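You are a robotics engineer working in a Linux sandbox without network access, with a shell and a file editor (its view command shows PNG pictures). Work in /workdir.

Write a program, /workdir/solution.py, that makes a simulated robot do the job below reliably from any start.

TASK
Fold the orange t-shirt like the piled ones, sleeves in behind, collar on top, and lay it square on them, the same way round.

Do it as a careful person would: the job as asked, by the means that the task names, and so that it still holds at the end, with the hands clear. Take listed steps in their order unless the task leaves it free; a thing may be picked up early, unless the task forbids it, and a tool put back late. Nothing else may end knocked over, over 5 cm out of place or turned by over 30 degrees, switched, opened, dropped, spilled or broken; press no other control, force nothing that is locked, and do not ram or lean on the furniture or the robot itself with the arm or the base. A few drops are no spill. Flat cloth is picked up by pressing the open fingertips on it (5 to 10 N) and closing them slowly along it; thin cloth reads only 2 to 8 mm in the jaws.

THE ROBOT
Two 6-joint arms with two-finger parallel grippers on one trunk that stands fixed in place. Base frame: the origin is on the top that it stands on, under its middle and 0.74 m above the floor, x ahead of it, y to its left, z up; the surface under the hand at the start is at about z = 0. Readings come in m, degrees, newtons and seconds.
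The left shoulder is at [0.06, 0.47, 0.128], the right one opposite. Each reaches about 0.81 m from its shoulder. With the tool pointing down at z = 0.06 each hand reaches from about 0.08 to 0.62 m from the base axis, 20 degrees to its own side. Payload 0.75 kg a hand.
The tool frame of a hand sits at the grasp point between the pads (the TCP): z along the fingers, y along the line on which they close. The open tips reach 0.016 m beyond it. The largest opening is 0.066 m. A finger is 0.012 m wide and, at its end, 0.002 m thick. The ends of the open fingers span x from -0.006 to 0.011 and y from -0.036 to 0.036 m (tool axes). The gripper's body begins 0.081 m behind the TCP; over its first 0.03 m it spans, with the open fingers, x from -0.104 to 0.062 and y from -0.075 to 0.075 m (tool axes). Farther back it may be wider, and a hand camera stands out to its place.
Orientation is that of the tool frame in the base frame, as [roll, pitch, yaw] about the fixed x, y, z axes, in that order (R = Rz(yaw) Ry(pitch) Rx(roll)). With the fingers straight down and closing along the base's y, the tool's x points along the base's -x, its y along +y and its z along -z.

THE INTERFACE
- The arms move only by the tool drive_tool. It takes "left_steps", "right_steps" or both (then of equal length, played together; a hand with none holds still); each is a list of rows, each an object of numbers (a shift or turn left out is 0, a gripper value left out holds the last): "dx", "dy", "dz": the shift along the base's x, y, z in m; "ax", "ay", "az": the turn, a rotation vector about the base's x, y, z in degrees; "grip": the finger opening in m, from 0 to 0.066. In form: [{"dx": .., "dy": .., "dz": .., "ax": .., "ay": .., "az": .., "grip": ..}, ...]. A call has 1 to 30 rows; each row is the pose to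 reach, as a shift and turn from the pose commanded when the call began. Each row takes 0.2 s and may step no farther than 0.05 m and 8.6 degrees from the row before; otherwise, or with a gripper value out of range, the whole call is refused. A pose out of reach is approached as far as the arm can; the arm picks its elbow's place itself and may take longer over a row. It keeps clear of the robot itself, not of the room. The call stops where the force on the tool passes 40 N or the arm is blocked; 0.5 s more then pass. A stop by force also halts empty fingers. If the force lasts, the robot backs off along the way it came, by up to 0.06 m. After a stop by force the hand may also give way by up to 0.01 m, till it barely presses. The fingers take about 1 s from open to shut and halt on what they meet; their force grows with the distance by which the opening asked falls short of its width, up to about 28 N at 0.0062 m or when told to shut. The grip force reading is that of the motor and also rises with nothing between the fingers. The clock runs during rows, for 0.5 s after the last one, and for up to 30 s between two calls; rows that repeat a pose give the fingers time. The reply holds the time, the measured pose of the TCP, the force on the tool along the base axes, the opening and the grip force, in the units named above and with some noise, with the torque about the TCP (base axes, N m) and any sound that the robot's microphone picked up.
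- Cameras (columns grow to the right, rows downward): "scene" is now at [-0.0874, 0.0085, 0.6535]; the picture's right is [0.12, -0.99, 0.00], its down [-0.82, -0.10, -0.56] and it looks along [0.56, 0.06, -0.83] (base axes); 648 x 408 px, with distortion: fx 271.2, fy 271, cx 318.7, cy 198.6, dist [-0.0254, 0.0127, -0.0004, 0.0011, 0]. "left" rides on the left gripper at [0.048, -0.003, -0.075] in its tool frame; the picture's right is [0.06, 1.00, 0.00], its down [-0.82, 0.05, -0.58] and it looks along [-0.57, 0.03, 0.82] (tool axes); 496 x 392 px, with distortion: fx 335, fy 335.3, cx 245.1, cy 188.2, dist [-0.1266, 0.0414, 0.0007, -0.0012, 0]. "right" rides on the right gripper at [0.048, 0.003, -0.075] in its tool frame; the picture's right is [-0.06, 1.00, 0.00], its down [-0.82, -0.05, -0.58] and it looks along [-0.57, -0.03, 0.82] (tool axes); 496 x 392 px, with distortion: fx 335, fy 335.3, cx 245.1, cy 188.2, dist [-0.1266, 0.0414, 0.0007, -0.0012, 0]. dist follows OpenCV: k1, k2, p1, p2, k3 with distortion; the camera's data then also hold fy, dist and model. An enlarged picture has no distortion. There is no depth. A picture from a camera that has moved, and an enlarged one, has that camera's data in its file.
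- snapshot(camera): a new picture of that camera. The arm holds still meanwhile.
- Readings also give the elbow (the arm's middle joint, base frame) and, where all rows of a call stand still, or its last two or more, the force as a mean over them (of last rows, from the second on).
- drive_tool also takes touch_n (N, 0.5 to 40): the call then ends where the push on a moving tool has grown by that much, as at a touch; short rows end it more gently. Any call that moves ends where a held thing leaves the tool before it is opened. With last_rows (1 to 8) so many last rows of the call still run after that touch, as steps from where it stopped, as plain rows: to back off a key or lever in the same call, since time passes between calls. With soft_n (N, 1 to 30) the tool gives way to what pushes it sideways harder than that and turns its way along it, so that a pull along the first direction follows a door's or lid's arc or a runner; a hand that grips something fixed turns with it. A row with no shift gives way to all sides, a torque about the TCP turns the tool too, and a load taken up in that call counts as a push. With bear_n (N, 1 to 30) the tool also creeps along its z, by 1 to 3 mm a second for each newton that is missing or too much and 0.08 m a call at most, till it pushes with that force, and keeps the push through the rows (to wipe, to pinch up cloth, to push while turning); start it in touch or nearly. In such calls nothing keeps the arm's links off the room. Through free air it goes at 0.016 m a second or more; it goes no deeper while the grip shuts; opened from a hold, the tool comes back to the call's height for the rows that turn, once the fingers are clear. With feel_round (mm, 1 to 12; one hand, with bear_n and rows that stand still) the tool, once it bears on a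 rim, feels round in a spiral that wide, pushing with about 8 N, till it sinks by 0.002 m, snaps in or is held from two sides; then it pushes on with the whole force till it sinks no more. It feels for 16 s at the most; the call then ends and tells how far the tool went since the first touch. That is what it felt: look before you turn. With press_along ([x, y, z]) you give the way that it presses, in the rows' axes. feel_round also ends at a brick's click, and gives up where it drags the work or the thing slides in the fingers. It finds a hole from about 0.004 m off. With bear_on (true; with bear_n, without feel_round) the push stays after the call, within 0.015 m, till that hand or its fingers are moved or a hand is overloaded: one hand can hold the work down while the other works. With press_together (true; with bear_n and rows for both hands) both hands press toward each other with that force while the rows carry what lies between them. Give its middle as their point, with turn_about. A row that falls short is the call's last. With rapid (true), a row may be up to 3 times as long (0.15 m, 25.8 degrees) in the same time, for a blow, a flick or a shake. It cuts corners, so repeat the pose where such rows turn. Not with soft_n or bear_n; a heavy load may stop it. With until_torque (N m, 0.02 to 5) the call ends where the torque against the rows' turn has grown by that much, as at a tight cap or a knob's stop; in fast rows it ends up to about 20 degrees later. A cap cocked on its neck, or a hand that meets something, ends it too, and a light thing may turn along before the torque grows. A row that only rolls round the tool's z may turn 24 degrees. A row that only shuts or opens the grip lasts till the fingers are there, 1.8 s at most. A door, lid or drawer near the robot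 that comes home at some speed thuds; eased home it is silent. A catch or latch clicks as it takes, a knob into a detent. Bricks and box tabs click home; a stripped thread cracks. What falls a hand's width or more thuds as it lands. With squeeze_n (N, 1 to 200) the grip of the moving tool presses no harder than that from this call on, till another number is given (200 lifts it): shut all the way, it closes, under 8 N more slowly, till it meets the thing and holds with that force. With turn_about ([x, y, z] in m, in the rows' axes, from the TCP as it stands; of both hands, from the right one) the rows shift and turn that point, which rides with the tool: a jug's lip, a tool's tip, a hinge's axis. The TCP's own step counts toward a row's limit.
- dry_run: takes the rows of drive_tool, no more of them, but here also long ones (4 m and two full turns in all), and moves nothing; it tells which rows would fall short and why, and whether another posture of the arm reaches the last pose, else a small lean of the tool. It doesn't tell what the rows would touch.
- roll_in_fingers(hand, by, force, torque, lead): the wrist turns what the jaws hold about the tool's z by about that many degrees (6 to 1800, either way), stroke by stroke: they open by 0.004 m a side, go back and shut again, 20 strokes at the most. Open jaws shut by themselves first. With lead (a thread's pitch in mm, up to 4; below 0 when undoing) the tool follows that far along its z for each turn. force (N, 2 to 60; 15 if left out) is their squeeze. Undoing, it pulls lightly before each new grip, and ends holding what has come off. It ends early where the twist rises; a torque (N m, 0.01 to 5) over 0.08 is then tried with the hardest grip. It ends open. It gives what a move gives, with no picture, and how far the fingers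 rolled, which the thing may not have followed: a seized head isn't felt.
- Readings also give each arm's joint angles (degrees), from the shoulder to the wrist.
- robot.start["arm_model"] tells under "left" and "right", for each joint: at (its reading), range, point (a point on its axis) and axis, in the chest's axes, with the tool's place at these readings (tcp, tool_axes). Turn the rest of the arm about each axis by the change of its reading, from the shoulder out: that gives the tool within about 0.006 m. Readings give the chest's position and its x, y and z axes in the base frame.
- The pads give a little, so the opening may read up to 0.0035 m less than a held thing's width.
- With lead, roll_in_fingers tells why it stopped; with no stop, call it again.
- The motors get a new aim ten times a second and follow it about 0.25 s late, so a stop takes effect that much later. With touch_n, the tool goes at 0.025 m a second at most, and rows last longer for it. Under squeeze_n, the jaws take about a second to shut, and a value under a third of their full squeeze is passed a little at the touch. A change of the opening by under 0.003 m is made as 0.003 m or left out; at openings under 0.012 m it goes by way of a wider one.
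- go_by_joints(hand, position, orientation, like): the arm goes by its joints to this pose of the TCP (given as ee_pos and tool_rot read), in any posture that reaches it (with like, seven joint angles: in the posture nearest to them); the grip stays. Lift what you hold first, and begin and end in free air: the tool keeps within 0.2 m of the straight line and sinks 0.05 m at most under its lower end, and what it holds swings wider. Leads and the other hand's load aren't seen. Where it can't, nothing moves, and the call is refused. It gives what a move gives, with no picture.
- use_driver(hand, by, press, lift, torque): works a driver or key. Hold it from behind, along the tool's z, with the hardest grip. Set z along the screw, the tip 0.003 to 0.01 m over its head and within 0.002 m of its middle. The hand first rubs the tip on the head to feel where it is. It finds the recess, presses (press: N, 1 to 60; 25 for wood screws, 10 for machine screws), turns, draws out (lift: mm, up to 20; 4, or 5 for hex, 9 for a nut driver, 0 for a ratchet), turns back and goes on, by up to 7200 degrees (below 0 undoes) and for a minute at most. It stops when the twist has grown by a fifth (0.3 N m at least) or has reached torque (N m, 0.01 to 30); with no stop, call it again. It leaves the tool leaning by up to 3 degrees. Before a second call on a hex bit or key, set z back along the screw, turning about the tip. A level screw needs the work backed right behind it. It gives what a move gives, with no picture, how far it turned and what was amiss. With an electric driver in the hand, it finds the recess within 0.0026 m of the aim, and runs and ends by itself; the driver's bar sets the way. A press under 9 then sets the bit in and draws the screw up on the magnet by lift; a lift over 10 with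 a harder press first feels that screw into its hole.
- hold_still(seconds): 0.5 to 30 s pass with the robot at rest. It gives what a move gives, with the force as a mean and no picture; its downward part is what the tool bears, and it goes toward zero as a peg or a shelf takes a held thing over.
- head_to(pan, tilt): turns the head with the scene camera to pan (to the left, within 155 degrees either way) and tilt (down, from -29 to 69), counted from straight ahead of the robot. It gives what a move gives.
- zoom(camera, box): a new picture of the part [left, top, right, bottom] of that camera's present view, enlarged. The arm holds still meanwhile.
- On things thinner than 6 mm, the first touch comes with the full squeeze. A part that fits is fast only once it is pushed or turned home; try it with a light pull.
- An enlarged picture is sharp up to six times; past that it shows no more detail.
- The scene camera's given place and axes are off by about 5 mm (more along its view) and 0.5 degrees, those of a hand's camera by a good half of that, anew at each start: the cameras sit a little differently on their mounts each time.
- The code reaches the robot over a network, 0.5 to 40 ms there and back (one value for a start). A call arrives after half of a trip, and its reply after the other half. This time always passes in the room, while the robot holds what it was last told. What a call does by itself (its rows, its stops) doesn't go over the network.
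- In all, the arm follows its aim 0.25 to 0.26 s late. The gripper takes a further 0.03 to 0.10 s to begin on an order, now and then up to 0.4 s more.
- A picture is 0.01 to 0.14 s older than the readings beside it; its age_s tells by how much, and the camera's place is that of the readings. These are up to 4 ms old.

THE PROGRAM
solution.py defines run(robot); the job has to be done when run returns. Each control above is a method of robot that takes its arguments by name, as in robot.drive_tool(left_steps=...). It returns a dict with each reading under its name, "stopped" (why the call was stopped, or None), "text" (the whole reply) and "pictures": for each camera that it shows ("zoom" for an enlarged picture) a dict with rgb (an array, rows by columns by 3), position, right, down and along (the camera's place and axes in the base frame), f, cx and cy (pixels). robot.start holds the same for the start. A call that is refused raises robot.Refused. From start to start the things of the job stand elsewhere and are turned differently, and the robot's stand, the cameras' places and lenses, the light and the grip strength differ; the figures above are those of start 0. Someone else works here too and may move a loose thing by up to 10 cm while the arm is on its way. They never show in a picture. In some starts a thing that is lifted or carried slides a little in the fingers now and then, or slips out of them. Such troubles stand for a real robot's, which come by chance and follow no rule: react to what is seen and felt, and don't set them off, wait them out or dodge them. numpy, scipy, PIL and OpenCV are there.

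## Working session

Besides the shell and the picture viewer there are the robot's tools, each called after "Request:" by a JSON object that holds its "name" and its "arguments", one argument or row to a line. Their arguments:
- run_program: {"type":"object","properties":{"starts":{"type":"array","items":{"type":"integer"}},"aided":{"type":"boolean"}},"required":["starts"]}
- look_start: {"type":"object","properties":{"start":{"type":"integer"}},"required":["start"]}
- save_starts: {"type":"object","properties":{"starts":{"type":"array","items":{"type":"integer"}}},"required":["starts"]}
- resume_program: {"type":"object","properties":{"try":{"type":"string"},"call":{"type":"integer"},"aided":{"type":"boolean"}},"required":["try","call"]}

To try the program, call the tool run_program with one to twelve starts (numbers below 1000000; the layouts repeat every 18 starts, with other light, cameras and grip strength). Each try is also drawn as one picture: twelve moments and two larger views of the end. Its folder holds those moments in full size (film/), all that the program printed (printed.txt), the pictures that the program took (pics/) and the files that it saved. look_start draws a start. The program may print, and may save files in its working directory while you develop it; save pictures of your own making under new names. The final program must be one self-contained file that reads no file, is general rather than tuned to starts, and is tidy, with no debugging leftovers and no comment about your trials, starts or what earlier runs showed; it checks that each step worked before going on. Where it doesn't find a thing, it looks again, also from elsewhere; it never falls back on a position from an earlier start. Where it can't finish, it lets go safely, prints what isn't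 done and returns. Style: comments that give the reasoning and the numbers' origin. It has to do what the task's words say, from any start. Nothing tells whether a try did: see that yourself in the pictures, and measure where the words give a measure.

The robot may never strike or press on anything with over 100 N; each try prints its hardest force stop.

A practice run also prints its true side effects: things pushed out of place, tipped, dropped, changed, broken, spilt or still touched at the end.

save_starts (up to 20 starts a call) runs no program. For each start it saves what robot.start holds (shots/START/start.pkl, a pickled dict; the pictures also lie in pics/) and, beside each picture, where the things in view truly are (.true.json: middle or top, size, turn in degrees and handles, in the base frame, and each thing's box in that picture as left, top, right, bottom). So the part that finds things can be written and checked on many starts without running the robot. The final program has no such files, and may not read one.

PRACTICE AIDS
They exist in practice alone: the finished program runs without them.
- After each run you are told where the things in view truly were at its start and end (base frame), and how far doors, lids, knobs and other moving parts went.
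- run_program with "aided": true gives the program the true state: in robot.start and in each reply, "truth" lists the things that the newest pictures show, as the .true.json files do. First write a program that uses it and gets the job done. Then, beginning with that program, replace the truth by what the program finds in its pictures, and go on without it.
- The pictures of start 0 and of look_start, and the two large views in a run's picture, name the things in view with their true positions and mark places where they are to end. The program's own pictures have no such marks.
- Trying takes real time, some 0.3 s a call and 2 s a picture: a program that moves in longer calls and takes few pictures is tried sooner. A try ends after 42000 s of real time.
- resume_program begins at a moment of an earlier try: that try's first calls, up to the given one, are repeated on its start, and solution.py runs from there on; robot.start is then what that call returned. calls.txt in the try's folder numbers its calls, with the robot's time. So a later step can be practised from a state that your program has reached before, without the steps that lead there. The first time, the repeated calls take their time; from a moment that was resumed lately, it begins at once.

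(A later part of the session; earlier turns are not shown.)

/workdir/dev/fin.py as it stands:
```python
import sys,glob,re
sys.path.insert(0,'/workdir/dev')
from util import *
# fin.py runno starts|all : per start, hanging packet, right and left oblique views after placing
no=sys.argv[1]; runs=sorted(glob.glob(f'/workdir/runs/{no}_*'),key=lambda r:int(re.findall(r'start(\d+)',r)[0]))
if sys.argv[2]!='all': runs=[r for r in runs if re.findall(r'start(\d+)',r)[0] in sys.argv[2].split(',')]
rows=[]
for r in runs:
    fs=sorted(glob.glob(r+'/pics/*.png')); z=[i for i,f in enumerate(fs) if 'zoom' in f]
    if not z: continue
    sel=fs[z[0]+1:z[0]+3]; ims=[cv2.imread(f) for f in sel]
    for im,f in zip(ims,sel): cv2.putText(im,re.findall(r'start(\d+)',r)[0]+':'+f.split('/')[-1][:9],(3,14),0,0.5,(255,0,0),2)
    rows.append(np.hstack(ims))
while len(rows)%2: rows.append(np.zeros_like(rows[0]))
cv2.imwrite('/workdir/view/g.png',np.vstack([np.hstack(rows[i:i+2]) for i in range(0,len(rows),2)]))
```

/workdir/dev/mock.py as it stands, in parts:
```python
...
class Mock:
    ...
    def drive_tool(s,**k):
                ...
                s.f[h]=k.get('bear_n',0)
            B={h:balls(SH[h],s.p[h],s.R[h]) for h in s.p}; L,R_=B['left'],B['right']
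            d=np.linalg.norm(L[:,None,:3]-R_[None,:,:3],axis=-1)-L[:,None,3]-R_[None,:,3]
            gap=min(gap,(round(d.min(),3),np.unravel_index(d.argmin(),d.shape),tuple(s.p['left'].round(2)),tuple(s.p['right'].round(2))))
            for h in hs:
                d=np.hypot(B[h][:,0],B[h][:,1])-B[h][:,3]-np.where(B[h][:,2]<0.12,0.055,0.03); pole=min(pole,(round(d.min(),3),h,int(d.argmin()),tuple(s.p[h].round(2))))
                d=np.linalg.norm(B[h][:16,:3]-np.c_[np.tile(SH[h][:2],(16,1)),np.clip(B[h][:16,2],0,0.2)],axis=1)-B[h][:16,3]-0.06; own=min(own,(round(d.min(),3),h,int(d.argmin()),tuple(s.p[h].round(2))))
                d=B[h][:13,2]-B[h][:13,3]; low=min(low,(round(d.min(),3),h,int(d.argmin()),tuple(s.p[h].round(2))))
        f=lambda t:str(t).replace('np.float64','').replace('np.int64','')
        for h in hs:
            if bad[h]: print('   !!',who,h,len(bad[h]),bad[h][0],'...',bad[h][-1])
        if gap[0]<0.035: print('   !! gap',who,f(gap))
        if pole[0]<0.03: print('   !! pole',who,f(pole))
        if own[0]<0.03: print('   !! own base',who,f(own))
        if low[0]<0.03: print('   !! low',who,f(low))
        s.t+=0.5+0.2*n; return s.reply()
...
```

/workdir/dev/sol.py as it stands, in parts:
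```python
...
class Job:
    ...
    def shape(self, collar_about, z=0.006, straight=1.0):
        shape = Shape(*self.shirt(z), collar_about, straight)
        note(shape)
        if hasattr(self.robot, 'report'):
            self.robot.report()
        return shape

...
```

```bash
cd /workdir; grep -E "KINK|kink|MISS|AGAIN|Error|Not done|MOVED" runs/019_*/log.txt | cut -c1-160; for r in $(ls -d runs/019_* | sort -t t -k3 -n); do echo $r $(grep -A1 PLACED $r/log.txt | tail -1 | cut -c1-130); done; python dev/st.py 019 all 6 0.0018 0.08 0.68 -0.38 0.42 first_side; cp view/t.png view/t1.png; python dev/st.py 019 all 6 0.0018 0.08 0.5 -0.38 0.42 second_side;  python - <<'E'
import cv2,numpy as np
cv2.imwrite('/workdir/view/t.png',np.vstack([cv2.imread('/workdir/view/t1.png'),cv2.imread('/workdir/view/t.png')]))
E
python dev/fin.py 019 all
```

```text
runs/019_start0/log.txt:  kink (0.11499999999999996, 0.0)
runs/019_start11/log.txt:  kink (0.11999999999999997, 0.0007999999999999952)
runs/019_start12/log.txt:  kink (0.08799999999999994, 0.00866666666666667)
runs/019_start13/log.txt:  kink (0.11899999999999997, 0.0)
runs/019_start15/log.txt:  kink (0.08799999999999994, 0.002799999999999997)
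runs/019_start16/log.txt:  kink (0.10399999999999995, 0.0013333333333333391)
runs/019_start2/log.txt:  kink (0.08199999999999993, 0.0021333333333333343)
runs/019_start3/log.txt:  kink (0.11899999999999997, 0.0003999999999999976)
runs/019_start5/log.txt:  kink (0.09399999999999994, 0.00013333333333333253)
runs/019_start6/log.txt:  kink (0.13199999999999998, 0.00013333333333333253)
runs/019_start6/log.txt:AGAIN second_side the cloth slipped out of the fingers
runs/019_start6/log.txt:AGAIN second_side the edge of the cloth is not where it was seen
runs/019_start7/log.txt:  kink (0.10899999999999996, 0.00013333333333333253)
runs/019_start9/log.txt:  kink (0.08299999999999993, 0.0)
runs/019_start0 top_z 0.076 neck [0.153, 0.007] corners [[0.14, 0.129], [-0.187, 0.132], [-0.196, -0.128], [0.083, -0.202]] own [[0.112, 0.062]
runs/019_start2 top_z 0.075 neck [0.16, 0.033] corners [[0.141, 0.164], [-0.175, 0.154], [-0.163, -0.133], [0.147, -0.127]] own [[0.132, 0.066]
runs/019_start3 top_z 0.079 neck [0.154, 0.003] corners [[0.131, 0.151], [-0.189, 0.125], [-0.186, -0.144], [0.143, -0.136]] own [[0.122, 0.071
runs/019_start5 top_z 0.076 neck [0.162, 0.013] corners [[0.138, 0.159], [-0.179, 0.144], [-0.181, -0.142], [0.156, -0.124]] own [[0.124, 0.08]
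runs/019_start6 top_z 0.082 neck [0.155, 0.001] corners [[0.157, 0.118], [-0.169, 0.133], [-0.202, -0.116], [0.094, -0.181]] own [[0.129, 0.085
runs/019_start7 top_z 0.075 neck [0.152, 0.002] corners [[0.127, 0.159], [-0.185, 0.13], [-0.185, -0.139], [0.133, -0.159]] own [[0.138, 0.094]
runs/019_start9 top_z 0.081 neck [0.15, -0.017] corners [[0.133, 0.14], [-0.192, 0.1], [-0.18, -0.158], [0.132, -0.149]] own [[0.123, 0.061], [
runs/019_start11 top_z 0.074 neck [0.16, 0.014] corners [[0.137, 0.158], [-0.176, 0.14], [-0.175, -0.142], [0.152, -0.137]] own [[0.131, 0.089],
runs/019_start12 top_z 0.083 neck [0.167, 0.033] corners [[0.148, 0.163], [-0.176, 0.144], [-0.178, -0.126], [0.155, -0.122]] own [[0.13, 0.059]
runs/019_start13 top_z 0.073 neck [0.168, 0.002] corners [[0.135, 0.151], [-0.185, 0.147], [-0.183, -0.124], [0.153, -0.146]] own [[0.122, 0.068
runs/019_start15 top_z 0.075 neck [0.161, 0.017] corners [[0.129, 0.159], [-0.18, 0.128], [-0.175, -0.147], [0.153, -0.131]] own [[0.124, 0.1],
runs/019_start16 top_z 0.08 neck [0.154, -0.005] corners [[0.141, 0.129], [-0.191, 0.131], [-0.199, -0.123], [0.139, -0.151]] own [[0.105, 0.075
```

View /workdir/view/t.png

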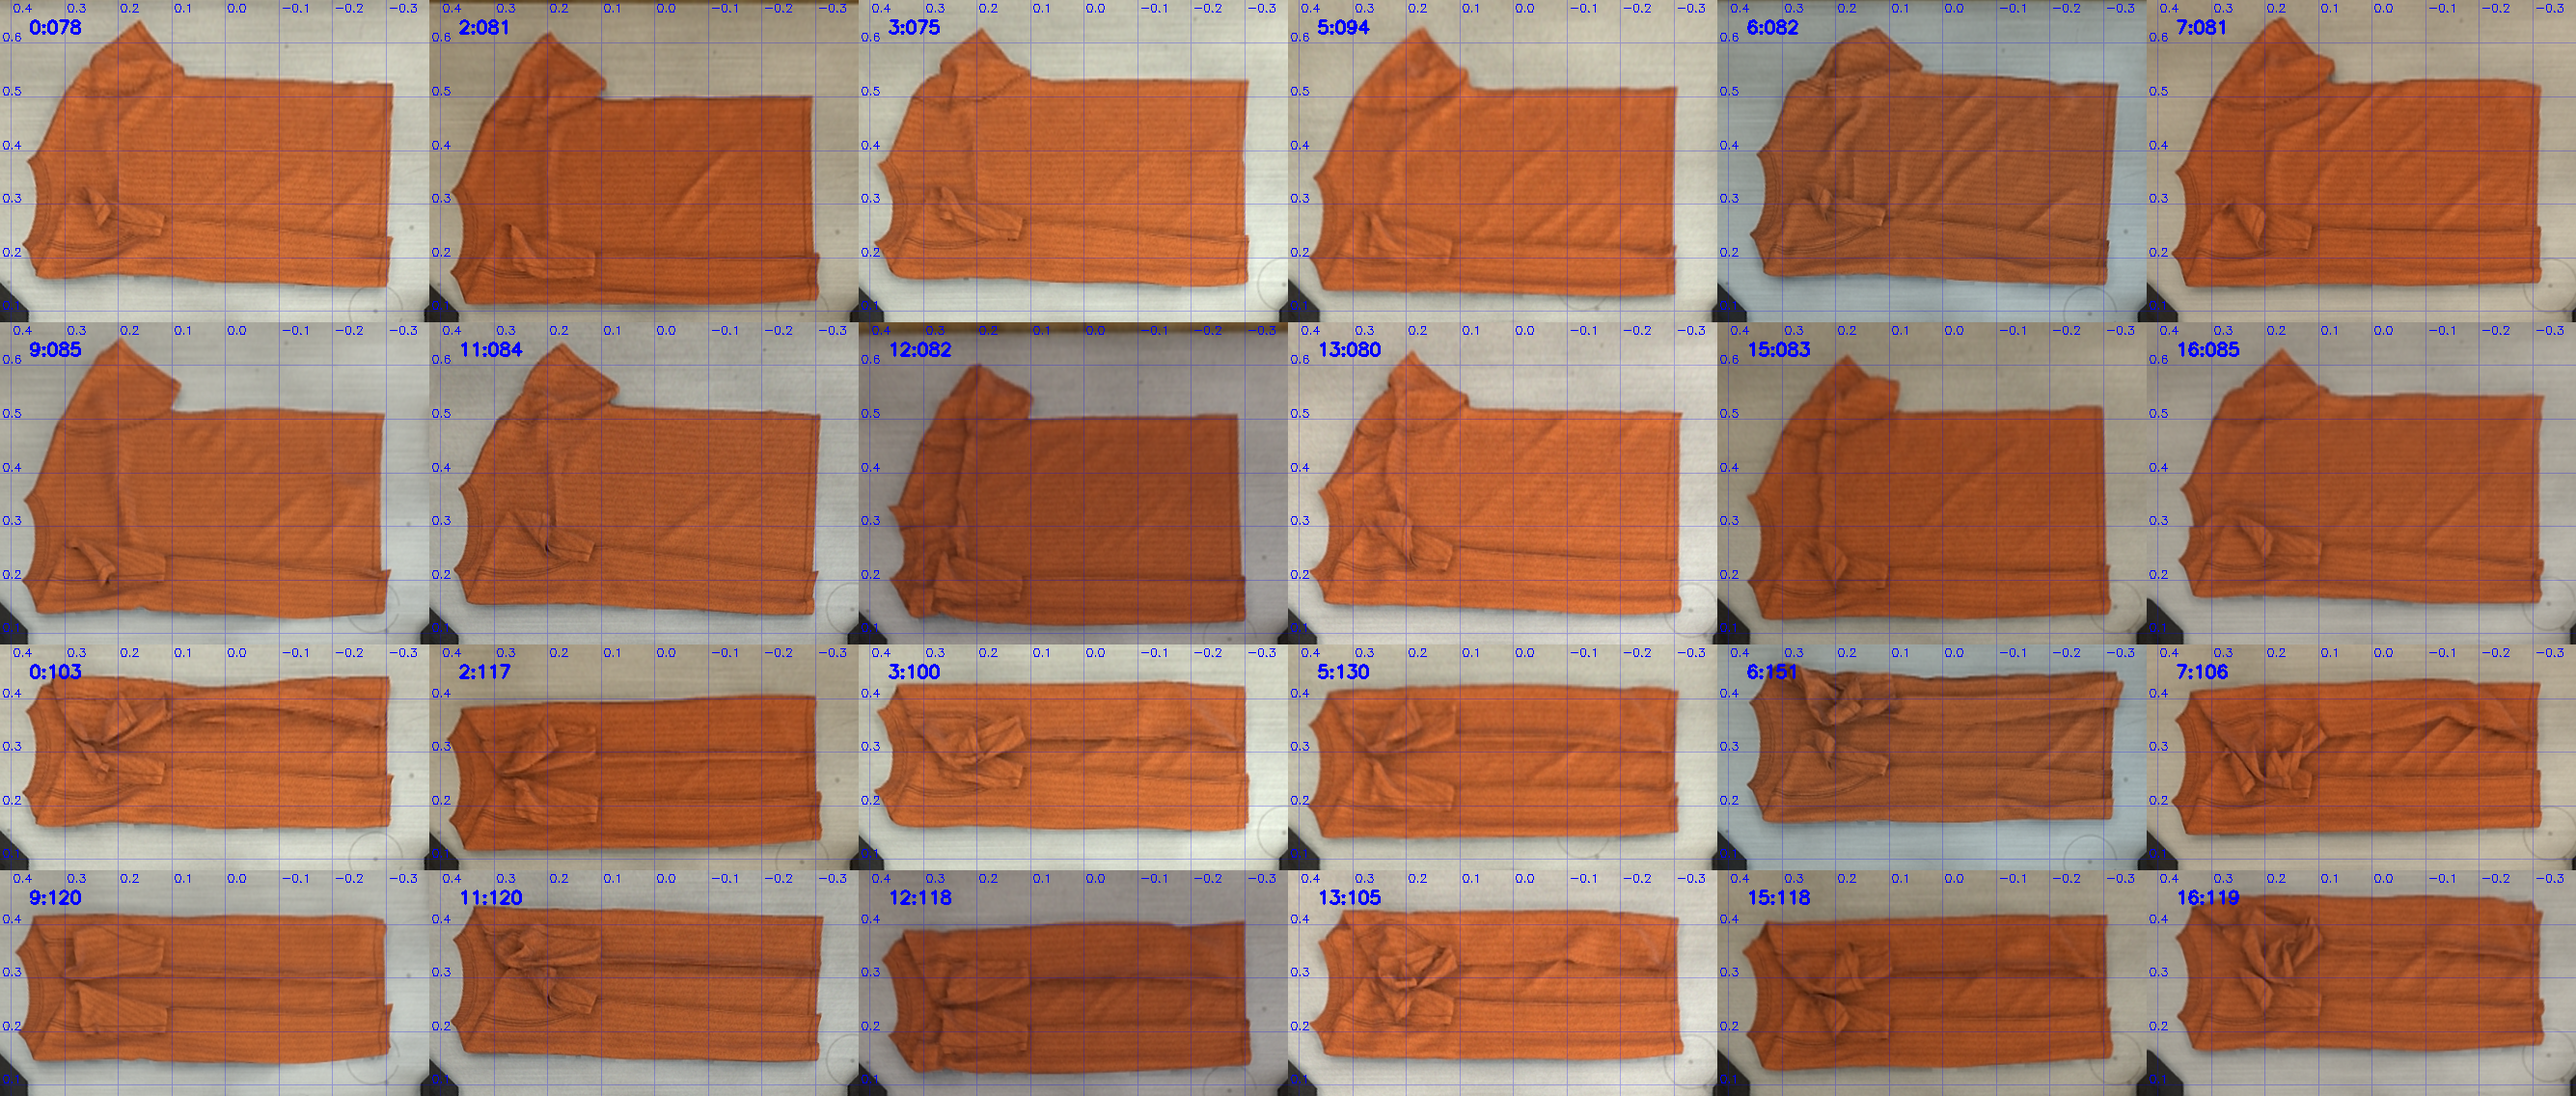

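View /workdir/view/g.png

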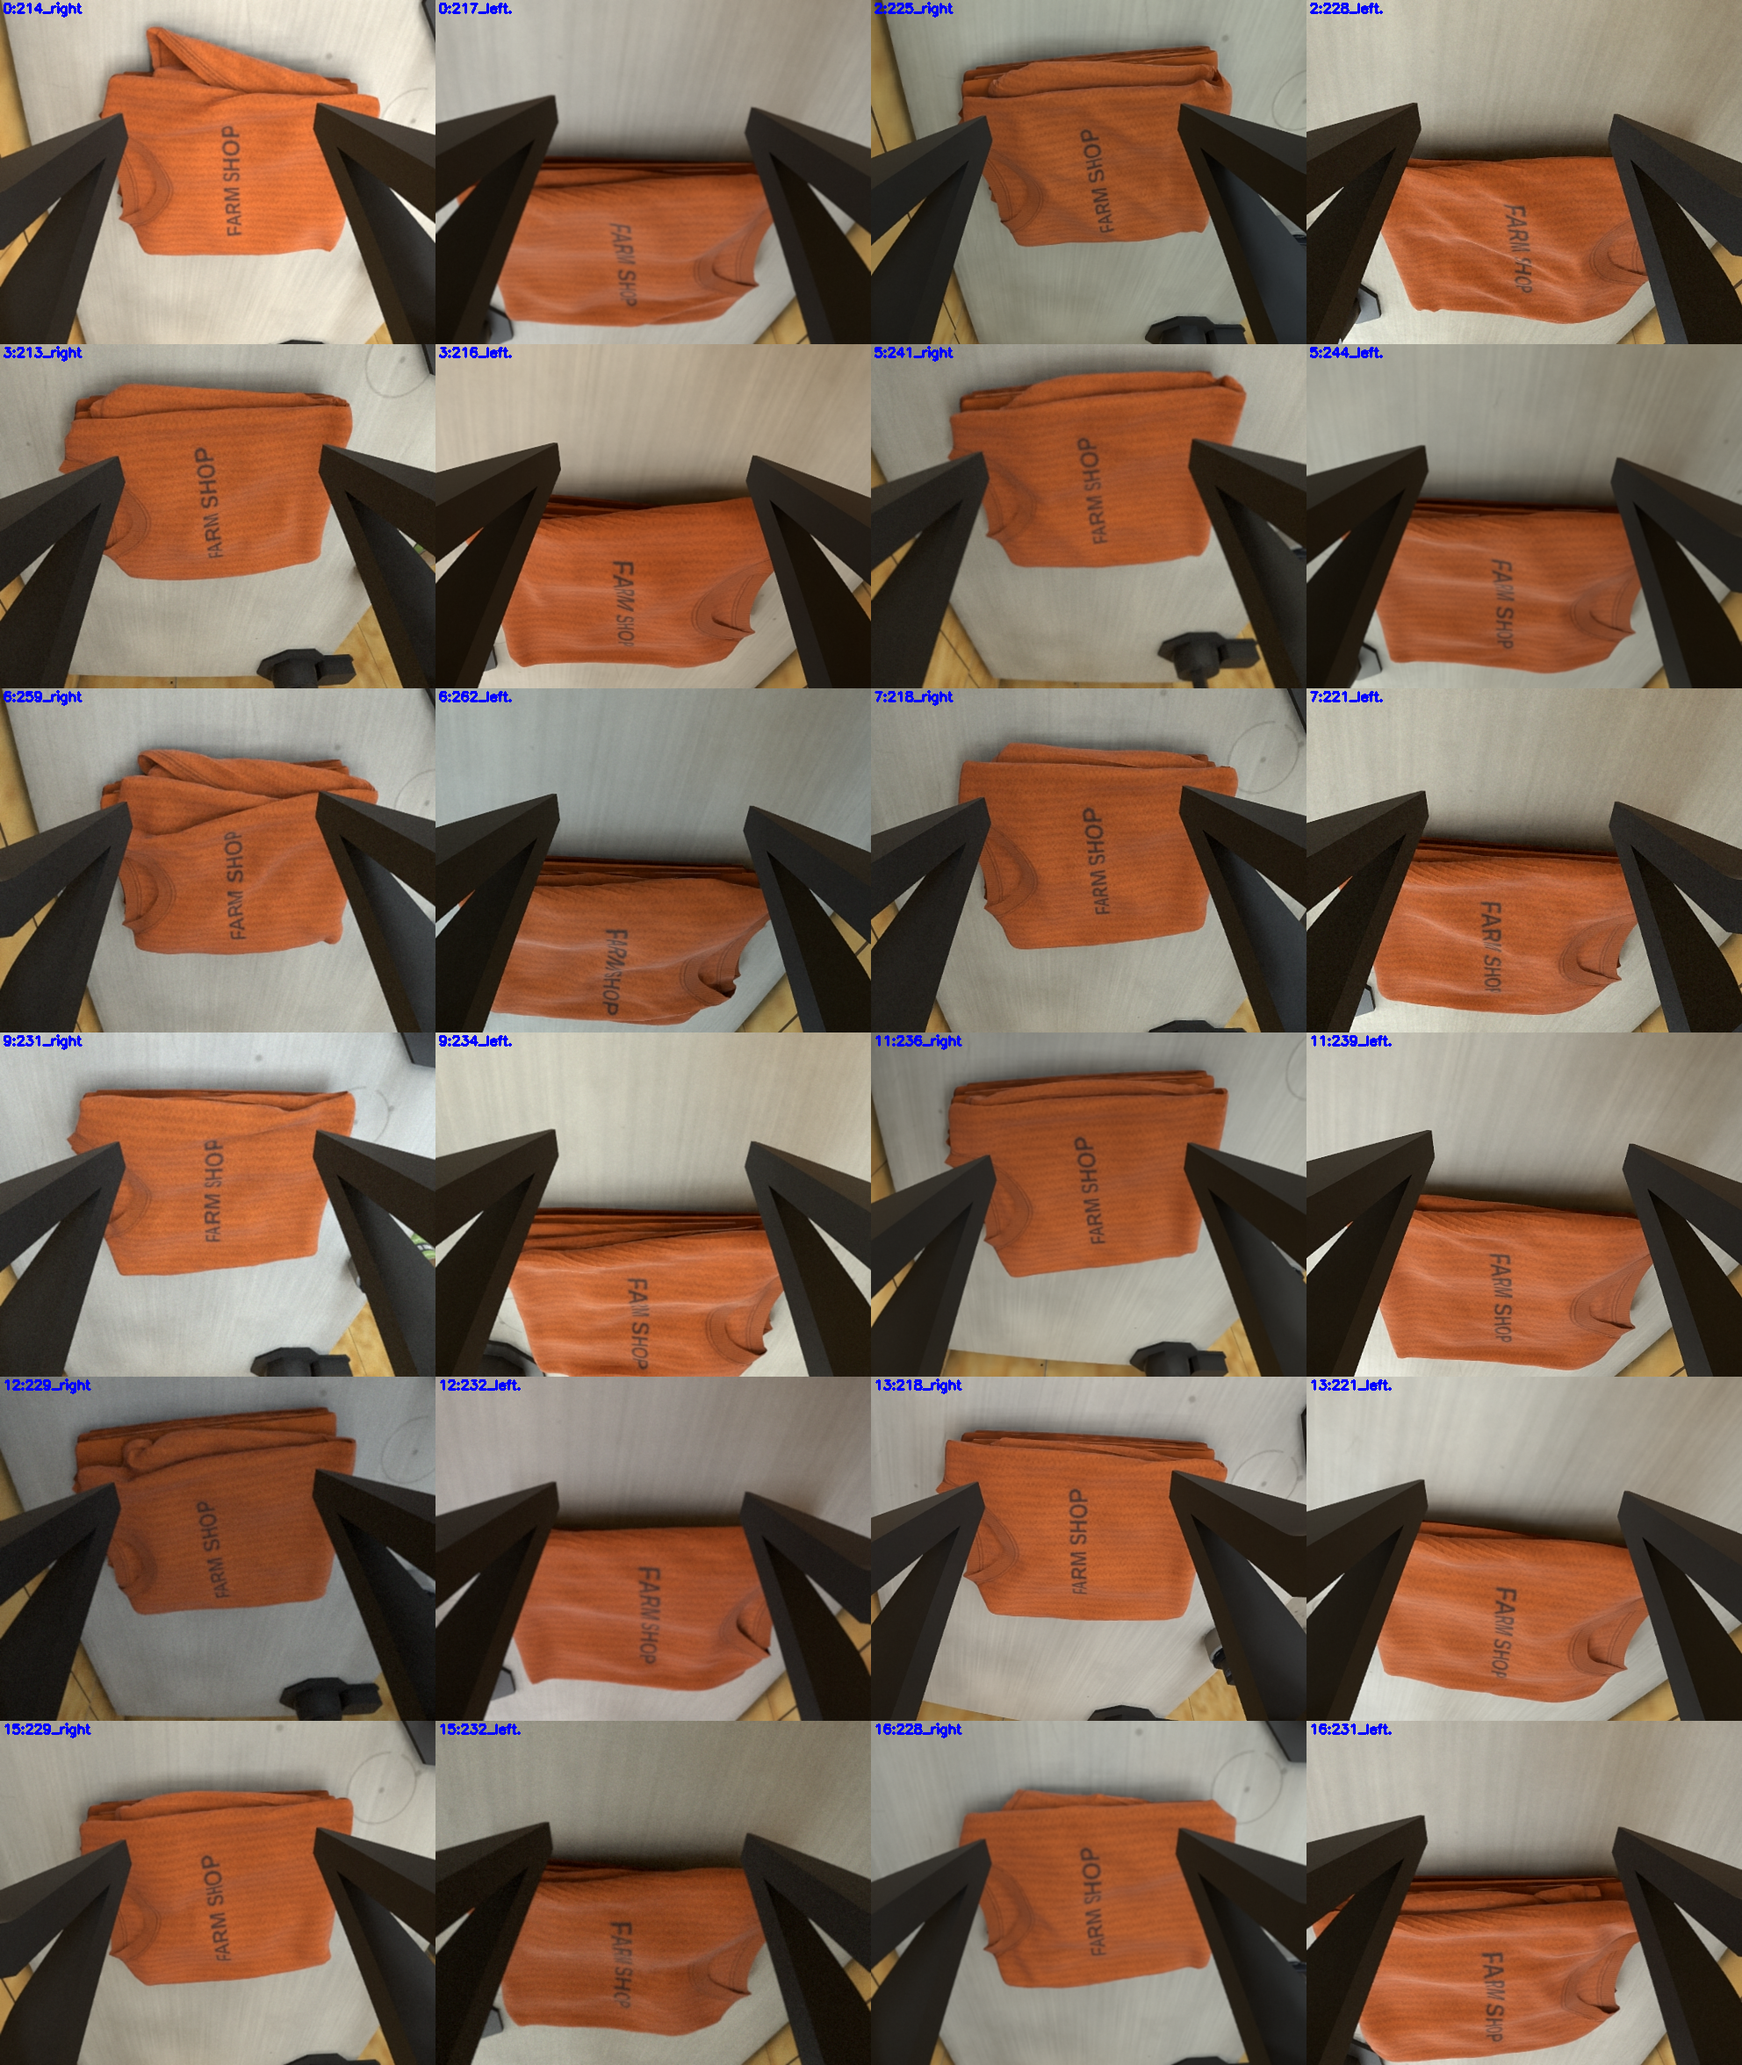

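```bash
cd /workdir; python dev/st.py 019 all 6 0.0012 0.1 0.52 -0.08 0.42 halve; cp view/t.png view/t1.png; python dev/hangv.py 019; python - <<'E'
import cv2,numpy as np
a=cv2.imread('/workdir/view/t1.png'); b=cv2.imread('/workdir/view/t.png'); W=max(a.shape[1],b.shape[1])
b=cv2.resize(b,None,fx=W/b.shape[1],fy=W/b.shape[1])
cv2.imwrite('/workdir/view/t.png',np.vstack([a,b]))
E
for r in $(ls -d runs/019_* | sort -t t -k3 -n); do echo $r $(grep -E "strays" $r/log.txt | sed 's/.*\]//') $(grep '  lean' $r/log.txt | sed 's/np.float64//g'| cut -c1-100) ; grep '^Shape' $r/log.txt | tail -1; done; python dev/sizes.py 019
```

```text
/workdir/runs/019_start0 [[0.153, 0.119], [0.155, -0.122]]
/workdir/runs/019_start2 [[0.151, 0.12], [0.153, -0.112]]
/workdir/runs/019_start3 [[0.158, 0.113], [0.157, -0.111]]
/workdir/runs/019_start5 [[0.156, 0.11], [0.159, -0.11]]
/workdir/runs/019_start6 [[0.146, 0.124], [0.152, -0.13]]
/workdir/runs/019_start7 [[0.155, 0.125], [0.159, -0.122]]
/workdir/runs/019_start9 [[0.147, 0.112], [0.155, -0.116]]
/workdir/runs/019_start11 [[0.147, 0.12], [0.15, -0.116]]
/workdir/runs/019_start12 [[0.153, 0.117], [0.152, -0.113]]
/workdir/runs/019_start13 [[0.152, 0.117], [0.151, -0.114]]
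/workdir/runs/019_start15 [[0.147, 0.122], [0.153, -0.129]]
/workdir/runs/019_start16 [[0.157, 0.118], [0.163, -0.121]]
runs/019_start0 4.8 lean {'left': (7.877087495683342), 'right': (23.86170972464228)} 0.21204629539935482
Shape Frame([0.315 0.26 ], 12.9) length 0.345 widths 0.291 0.287 collar->low 0.137 ->high 0.155 notch 0.018 area 0.095
runs/019_start2 -1.1 lean {'left': (1.6280702270698861), 'right': (23.868360593558737)} 0.22449707239990346
Shape Frame([0.319 0.255], 12.8) length 0.347 widths 0.280 0.298 collar->low 0.137 ->high 0.143 notch 0.019 area 0.096
runs/019_start3 -2.6 lean {'left': (4.5041858247189746), 'right': (24.31486463756249)} 0.21012149286619886
Shape Frame([0.318 0.256], 15.4) length 0.352 widths 0.277 0.297 collar->low 0.140 ->high 0.137 notch 0.024 area 0.096
runs/019_start5 -0.5 lean {'left': (1.8051579291152184), 'right': (23.98047385071136)} 0.20850984151665466
Shape Frame([0.318 0.252], 15.4) length 0.350 widths 0.275 0.300 collar->low 0.130 ->high 0.145 notch 0.018 area 0.096
runs/019_start6 5.7 lean {'left': (4.7815493632661985), 'right': (24.492013903374012)} 0.22325413578296224
Shape Frame([0.315 0.258], 12.4) length 0.337 widths 0.295 0.280 collar->low 0.147 ->high 0.148 notch 0.020 area 0.093
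runs/019_start7 4.6 lean {'left': (2.198718095452905), 'right': (24.462615801851758)} 0.22247410850022203
Shape Frame([0.313 0.257], 13.3) length 0.346 widths 0.268 0.311 collar->low 0.142 ->high 0.126 notch 0.020 area 0.095
runs/019_start9 -3.5 lean {'left': (-1.2326019425685015), 'right': (24.04341231233955)} 0.21354458308913424
Shape Frame([0.317 0.248], 14.7) length 0.344 widths 0.285 0.293 collar->low 0.127 ->high 0.158 notch 0.018 area 0.096
runs/019_start11 4.4 lean {'left': (1.967418411319502), 'right': (24.20924796270114)} 0.22143646577181575
Shape Frame([0.315 0.251], 14.2) length 0.339 widths 0.284 0.301 collar->low 0.133 ->high 0.151 notch 0.018 area 0.096
runs/019_start12 5.8 lean {'left': (7.613730748235074), 'right': (24.246480297506174)} 0.21165920638127309
Shape Frame([0.316 0.256], 13.9) length 0.344 widths 0.274 0.303 collar->low 0.164 ->high 0.110 notch 0.018 area 0.095
runs/019_start13 2.2 lean {'left': (10.658983977741306), 'right': (23.9428424803088)} 0.2101260238054399
Shape Frame([0.314 0.26 ], 13.0) length 0.342 widths 0.277 0.314 collar->low 0.138 ->high 0.139 notch 0.022 area 0.096
runs/019_start15 3.4 lean {'left': (4.5859786626237575), 'right': (23.876498666117474)} 0.2286178960718098
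Shape Frame([0.319 0.254], 12.9) length 0.342 widths 0.273 0.320 collar->low 0.144 ->high 0.129 notch 0.018 area 0.096
runs/019_start16 4.9 lean {'left': (3.9579447477264003), 'right': (24.16874608415326)} 0.21161716222251492
Shape Frame([0.312 0.254], 13.3) length 0.348 widths 0.307 0.311 collar->low 0.141 ->high 0.166 notch 0.018 area 0.101
019 0 packet sh 0.138/0.117 foot 0.270 z 0.041 | placed sh 0.209/0.122 [-0.202 0.129] foot 0.260 [-0.128 0.132] neck [0.153, 0.007] [220, 226, 242, 242, 239, 239, 242, 241]
019 2 packet sh 0.141/0.125 foot 0.269 z 0.044 | placed sh 0.160/0.131 [-0.127 0.164] foot 0.287 [-0.133 0.154] neck [0.16, 0.033] [231, 235, 233, 260, 255, 253, 267, 265]
019 3 packet sh 0.128/0.134 foot 0.267 z 0.044 | placed sh 0.139/0.148 [-0.136 0.151] foot 0.269 [-0.144 0.125] neck [0.154, 0.003] [217, 224, 226, 246, 241, 242, 245, 249]
019 5 packet sh 0.136/0.137 foot 0.279 z 0.039 | placed sh 0.137/0.146 [-0.124 0.159] foot 0.286 [-0.142 0.144] neck [0.162, 0.013] [215, 222, 221, 245, 238, 239, 242, 244]
019 6 packet sh 0.145/0.136 foot 0.260 z 0.048 | placed sh 0.182/0.117 [-0.181 0.118] foot 0.249 [-0.116 0.133] neck [0.155, 0.001] [231, 244, 255, 253, 251, 251, 251, 251]
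019 7 packet sh 0.136/0.123 foot 0.265 z 0.043 | placed sh 0.161/0.157 [-0.159 0.159] foot 0.269 [-0.139 0.130] neck [0.152, 0.002] [230, 240, 248, 256, 251, 249, 251, 252]
019 9 packet sh 0.132/0.137 foot 0.266 z 0.041 | placed sh 0.132/0.157 [-0.149 0.140] foot 0.258 [-0.158 0.100] neck [0.15, -0.017] [219, 226, 229, 246, 241, 248, 250, 250]
019 11 packet sh 0.146/0.135 foot 0.278 z 0.035 | placed sh 0.151/0.144 [-0.137 0.158] foot 0.282 [-0.142 0.140] neck [0.16, 0.014] [228, 240, 236, 256, 252, 254, 262, 258]
019 12 packet sh 0.157/0.125 foot 0.271 z 0.043 | placed sh 0.155/0.130 [-0.122 0.163] foot 0.270 [-0.126 0.144] neck [0.167, 0.033] [220, 226, 231, 245, 240, 244, 247, 248]
019 13 packet sh 0.121/0.137 foot 0.278 z 0.045 | placed sh 0.148/0.149 [-0.146 0.151] foot 0.271 [-0.124 0.147] neck [0.168, 0.002] [219, 224, 231, 244, 237, 240, 243, 243]
019 15 packet sh 0.136/0.114 foot 0.268 z 0.052 | placed sh 0.148/0.142 [-0.131 0.159] foot 0.275 [-0.147 0.128] neck [0.161, 0.017] [235, 241, 252, 266, 258, 257, 259, 261]
019 16 packet sh 0.139/0.135 foot 0.280 z 0.046 | placed sh 0.146/0.134 [-0.151 0.129] foot 0.254 [-0.123 0.131] neck [0.154, -0.005] [218, 228, 241, 240, 241, 239, 239, 239]
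```

View /workdir/view/t.png

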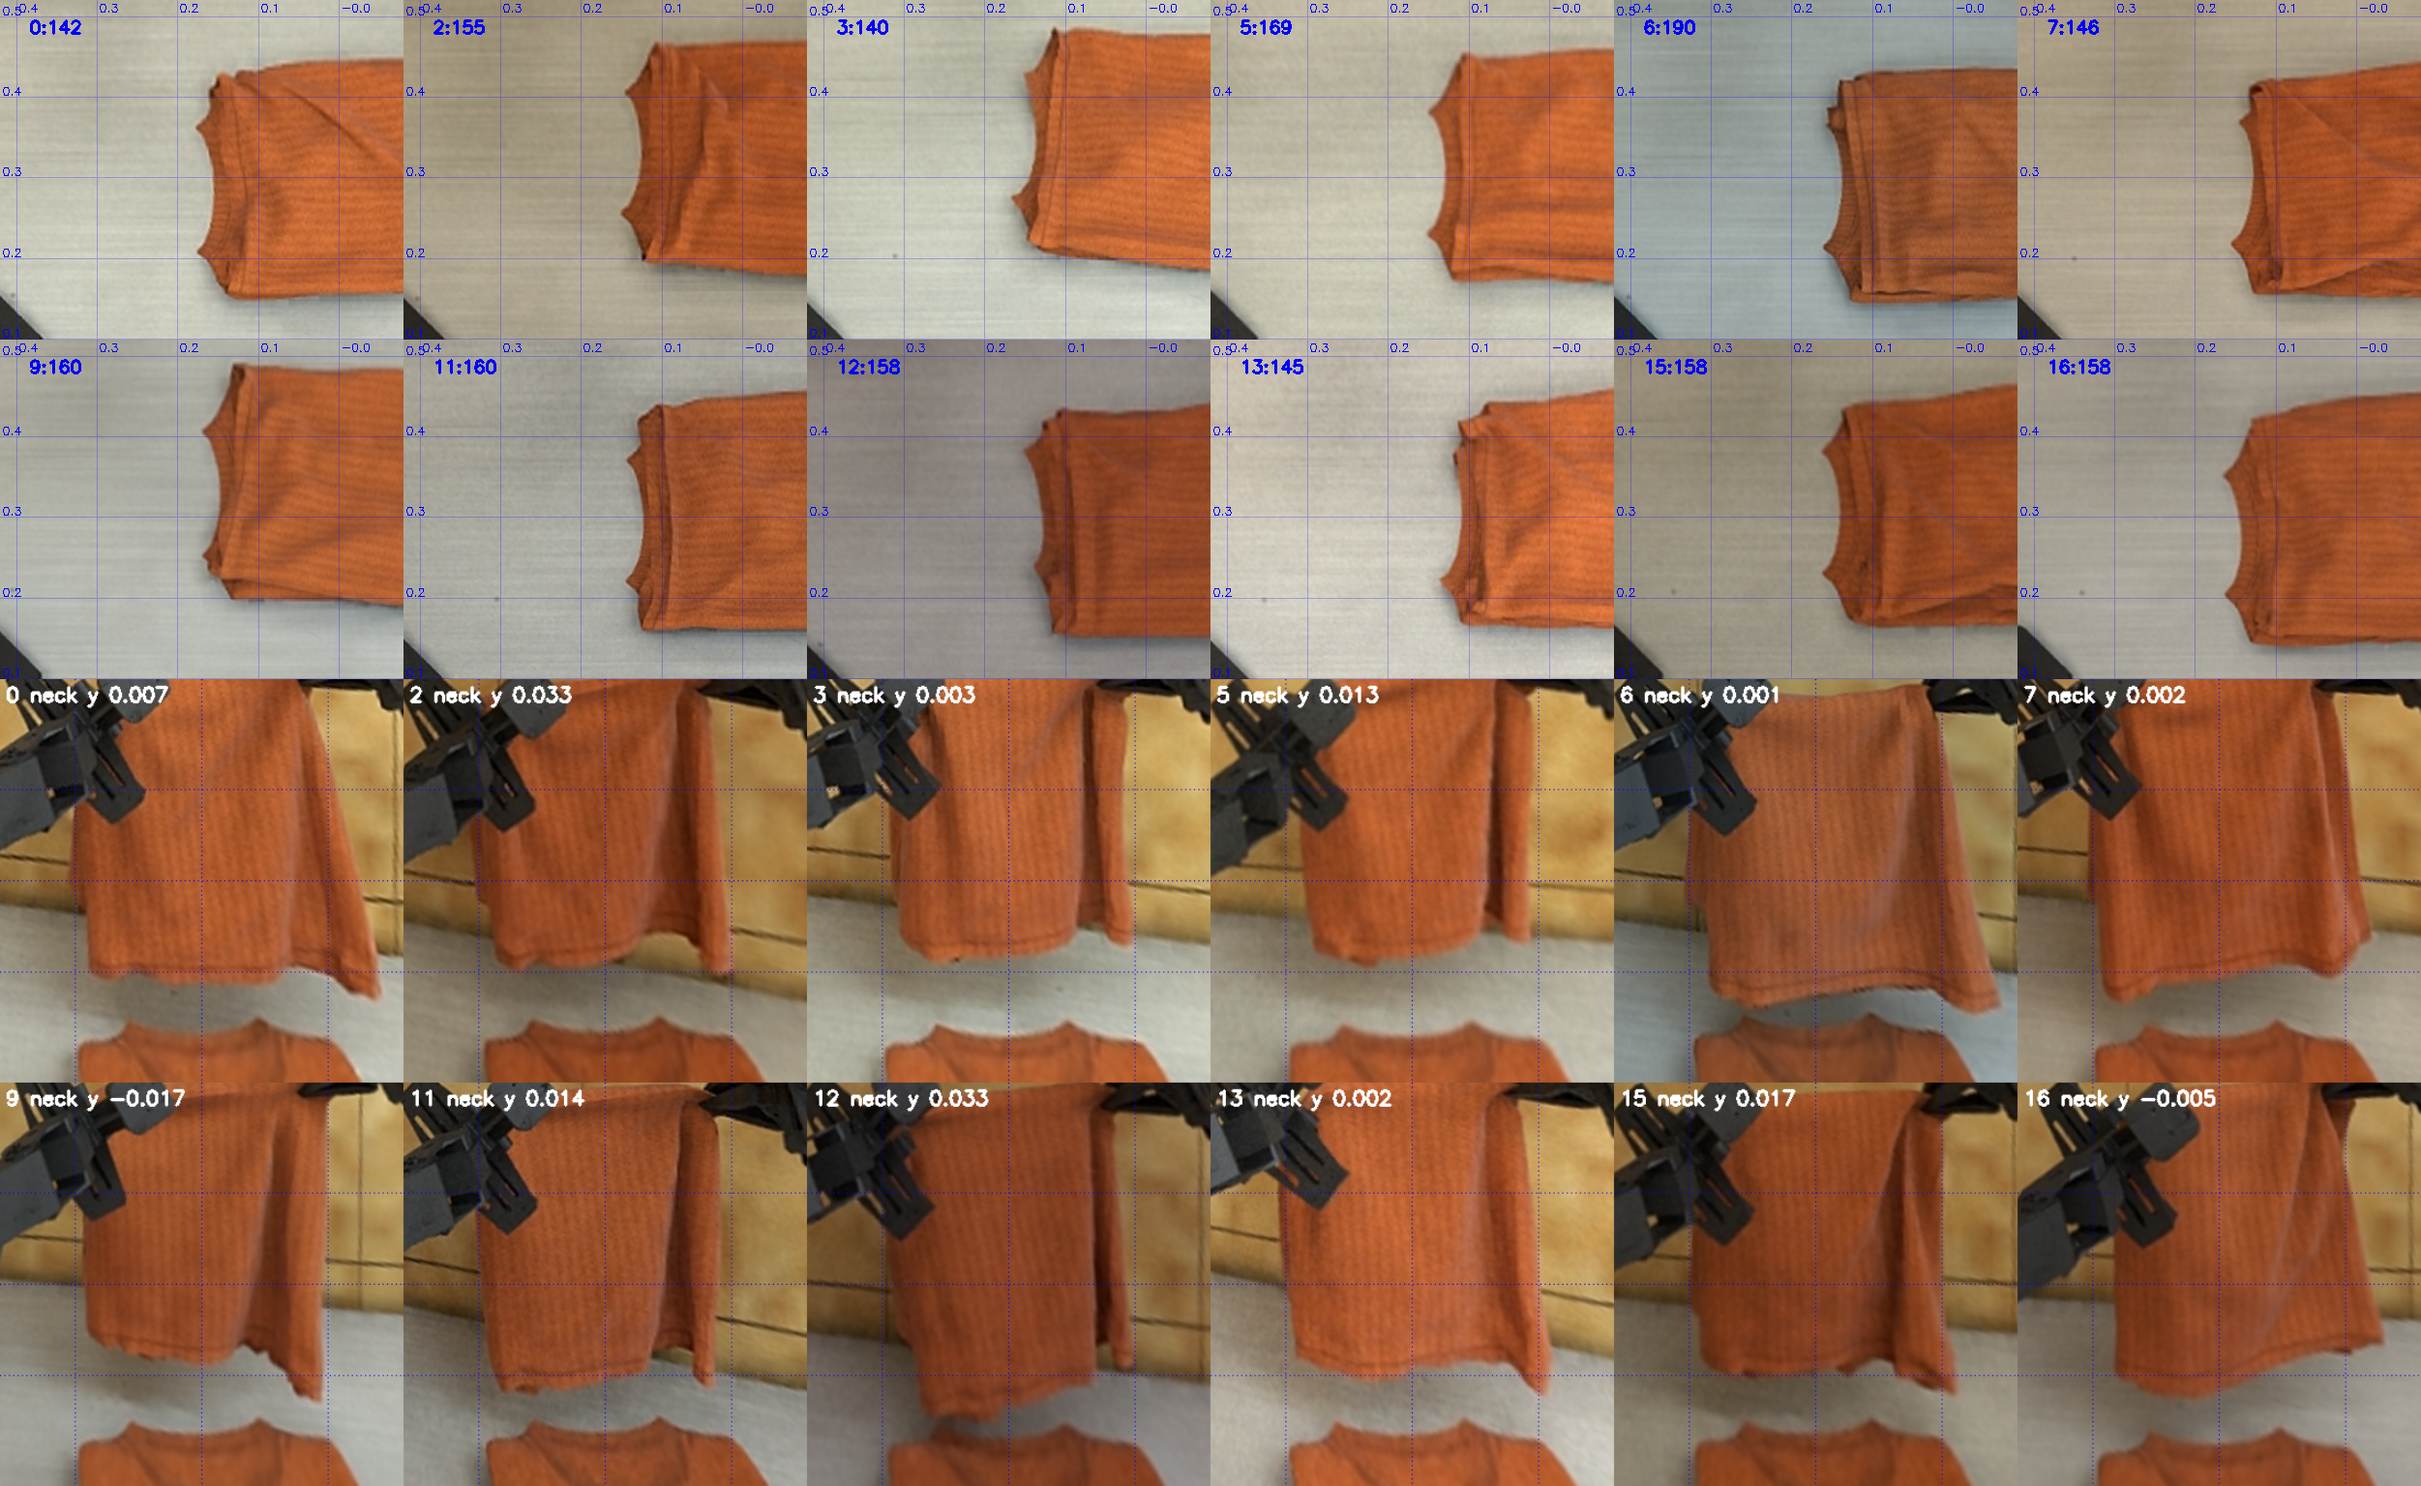

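```bash
cd /workdir; ls; ls dev; cat solution.py; wc -l dev/sol.py
```

```text
dev
pics
runs
shots
solution.py
start0
view
__pycache__
after.py
feas.py
fin.py
grid.py
hangv.py
held.py
lib.py
loosev.py
mock.py
mont.py
own.py
ph.py
piles.py
pushes.py
rig.py
seg0.py
seg1.py
sheet.py
shift.py
sizes.py
slv.py
sol.py
sol_007.py
sol_008.py
sol_009.py
sol_010.py
sol_012.py
sol_014.py
sol_015.py
sol_016.py
sol_017.py
sol_018.py
sol_019.py
sol_common.py
st.py
t1.py
t2.py
t3.py
t4.py
t5.py
tilts.py
tipcal.py
tipcal2.py
tops.py
tw.py
util.py
wrap_010.py
wrap_012.py
wrap_013.py
wrap_014.py
wrap_015.py
wrap_016.py
wrap_017.py
wrap_018.py
wrap_019.py
import sys; sys.path.insert(0,'/workdir/dev')
import rig, sol_019 as sol, traceback, numpy as np
B=dict(far_lean=30); C=dict(far_lean=30,far_high=0.08); D=dict(far_u=0.37)
S=dict(s=0.115,droop=0.03); T=dict(s=0.09,droop=0.01,taut=0.01); W=dict(span=0.225,flare=15)
V={0:dict(**C),
   2:dict(**B,**W),
   3:dict(**D,**S),
   5:dict(**T),
   6:dict(**C,**S,**W),
   7:dict(**D,**W),
   9:dict(**B,**T),
   11:dict(**S,**W),
   12:dict(**C,**T,pre=0.56),
   13:dict(**D,pre=0.56),
   15:dict(**B,**S,pre=0.56,**W),
   16:dict(far_u=0.31,far_high=0.06,far_lean=30)}
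def run(robot):
    n=rig.start_no(); sol.note=rig.log; sol.P.update(V.get(n,{})); rig.log(V.get(n,{}))
    spy=rig.Spy2(robot)
    try: sol.run(spy)
    except Exception: rig.log(traceback.format_exc())
    spy.snapshot(camera='scene')
1129 dev/sol.py
```

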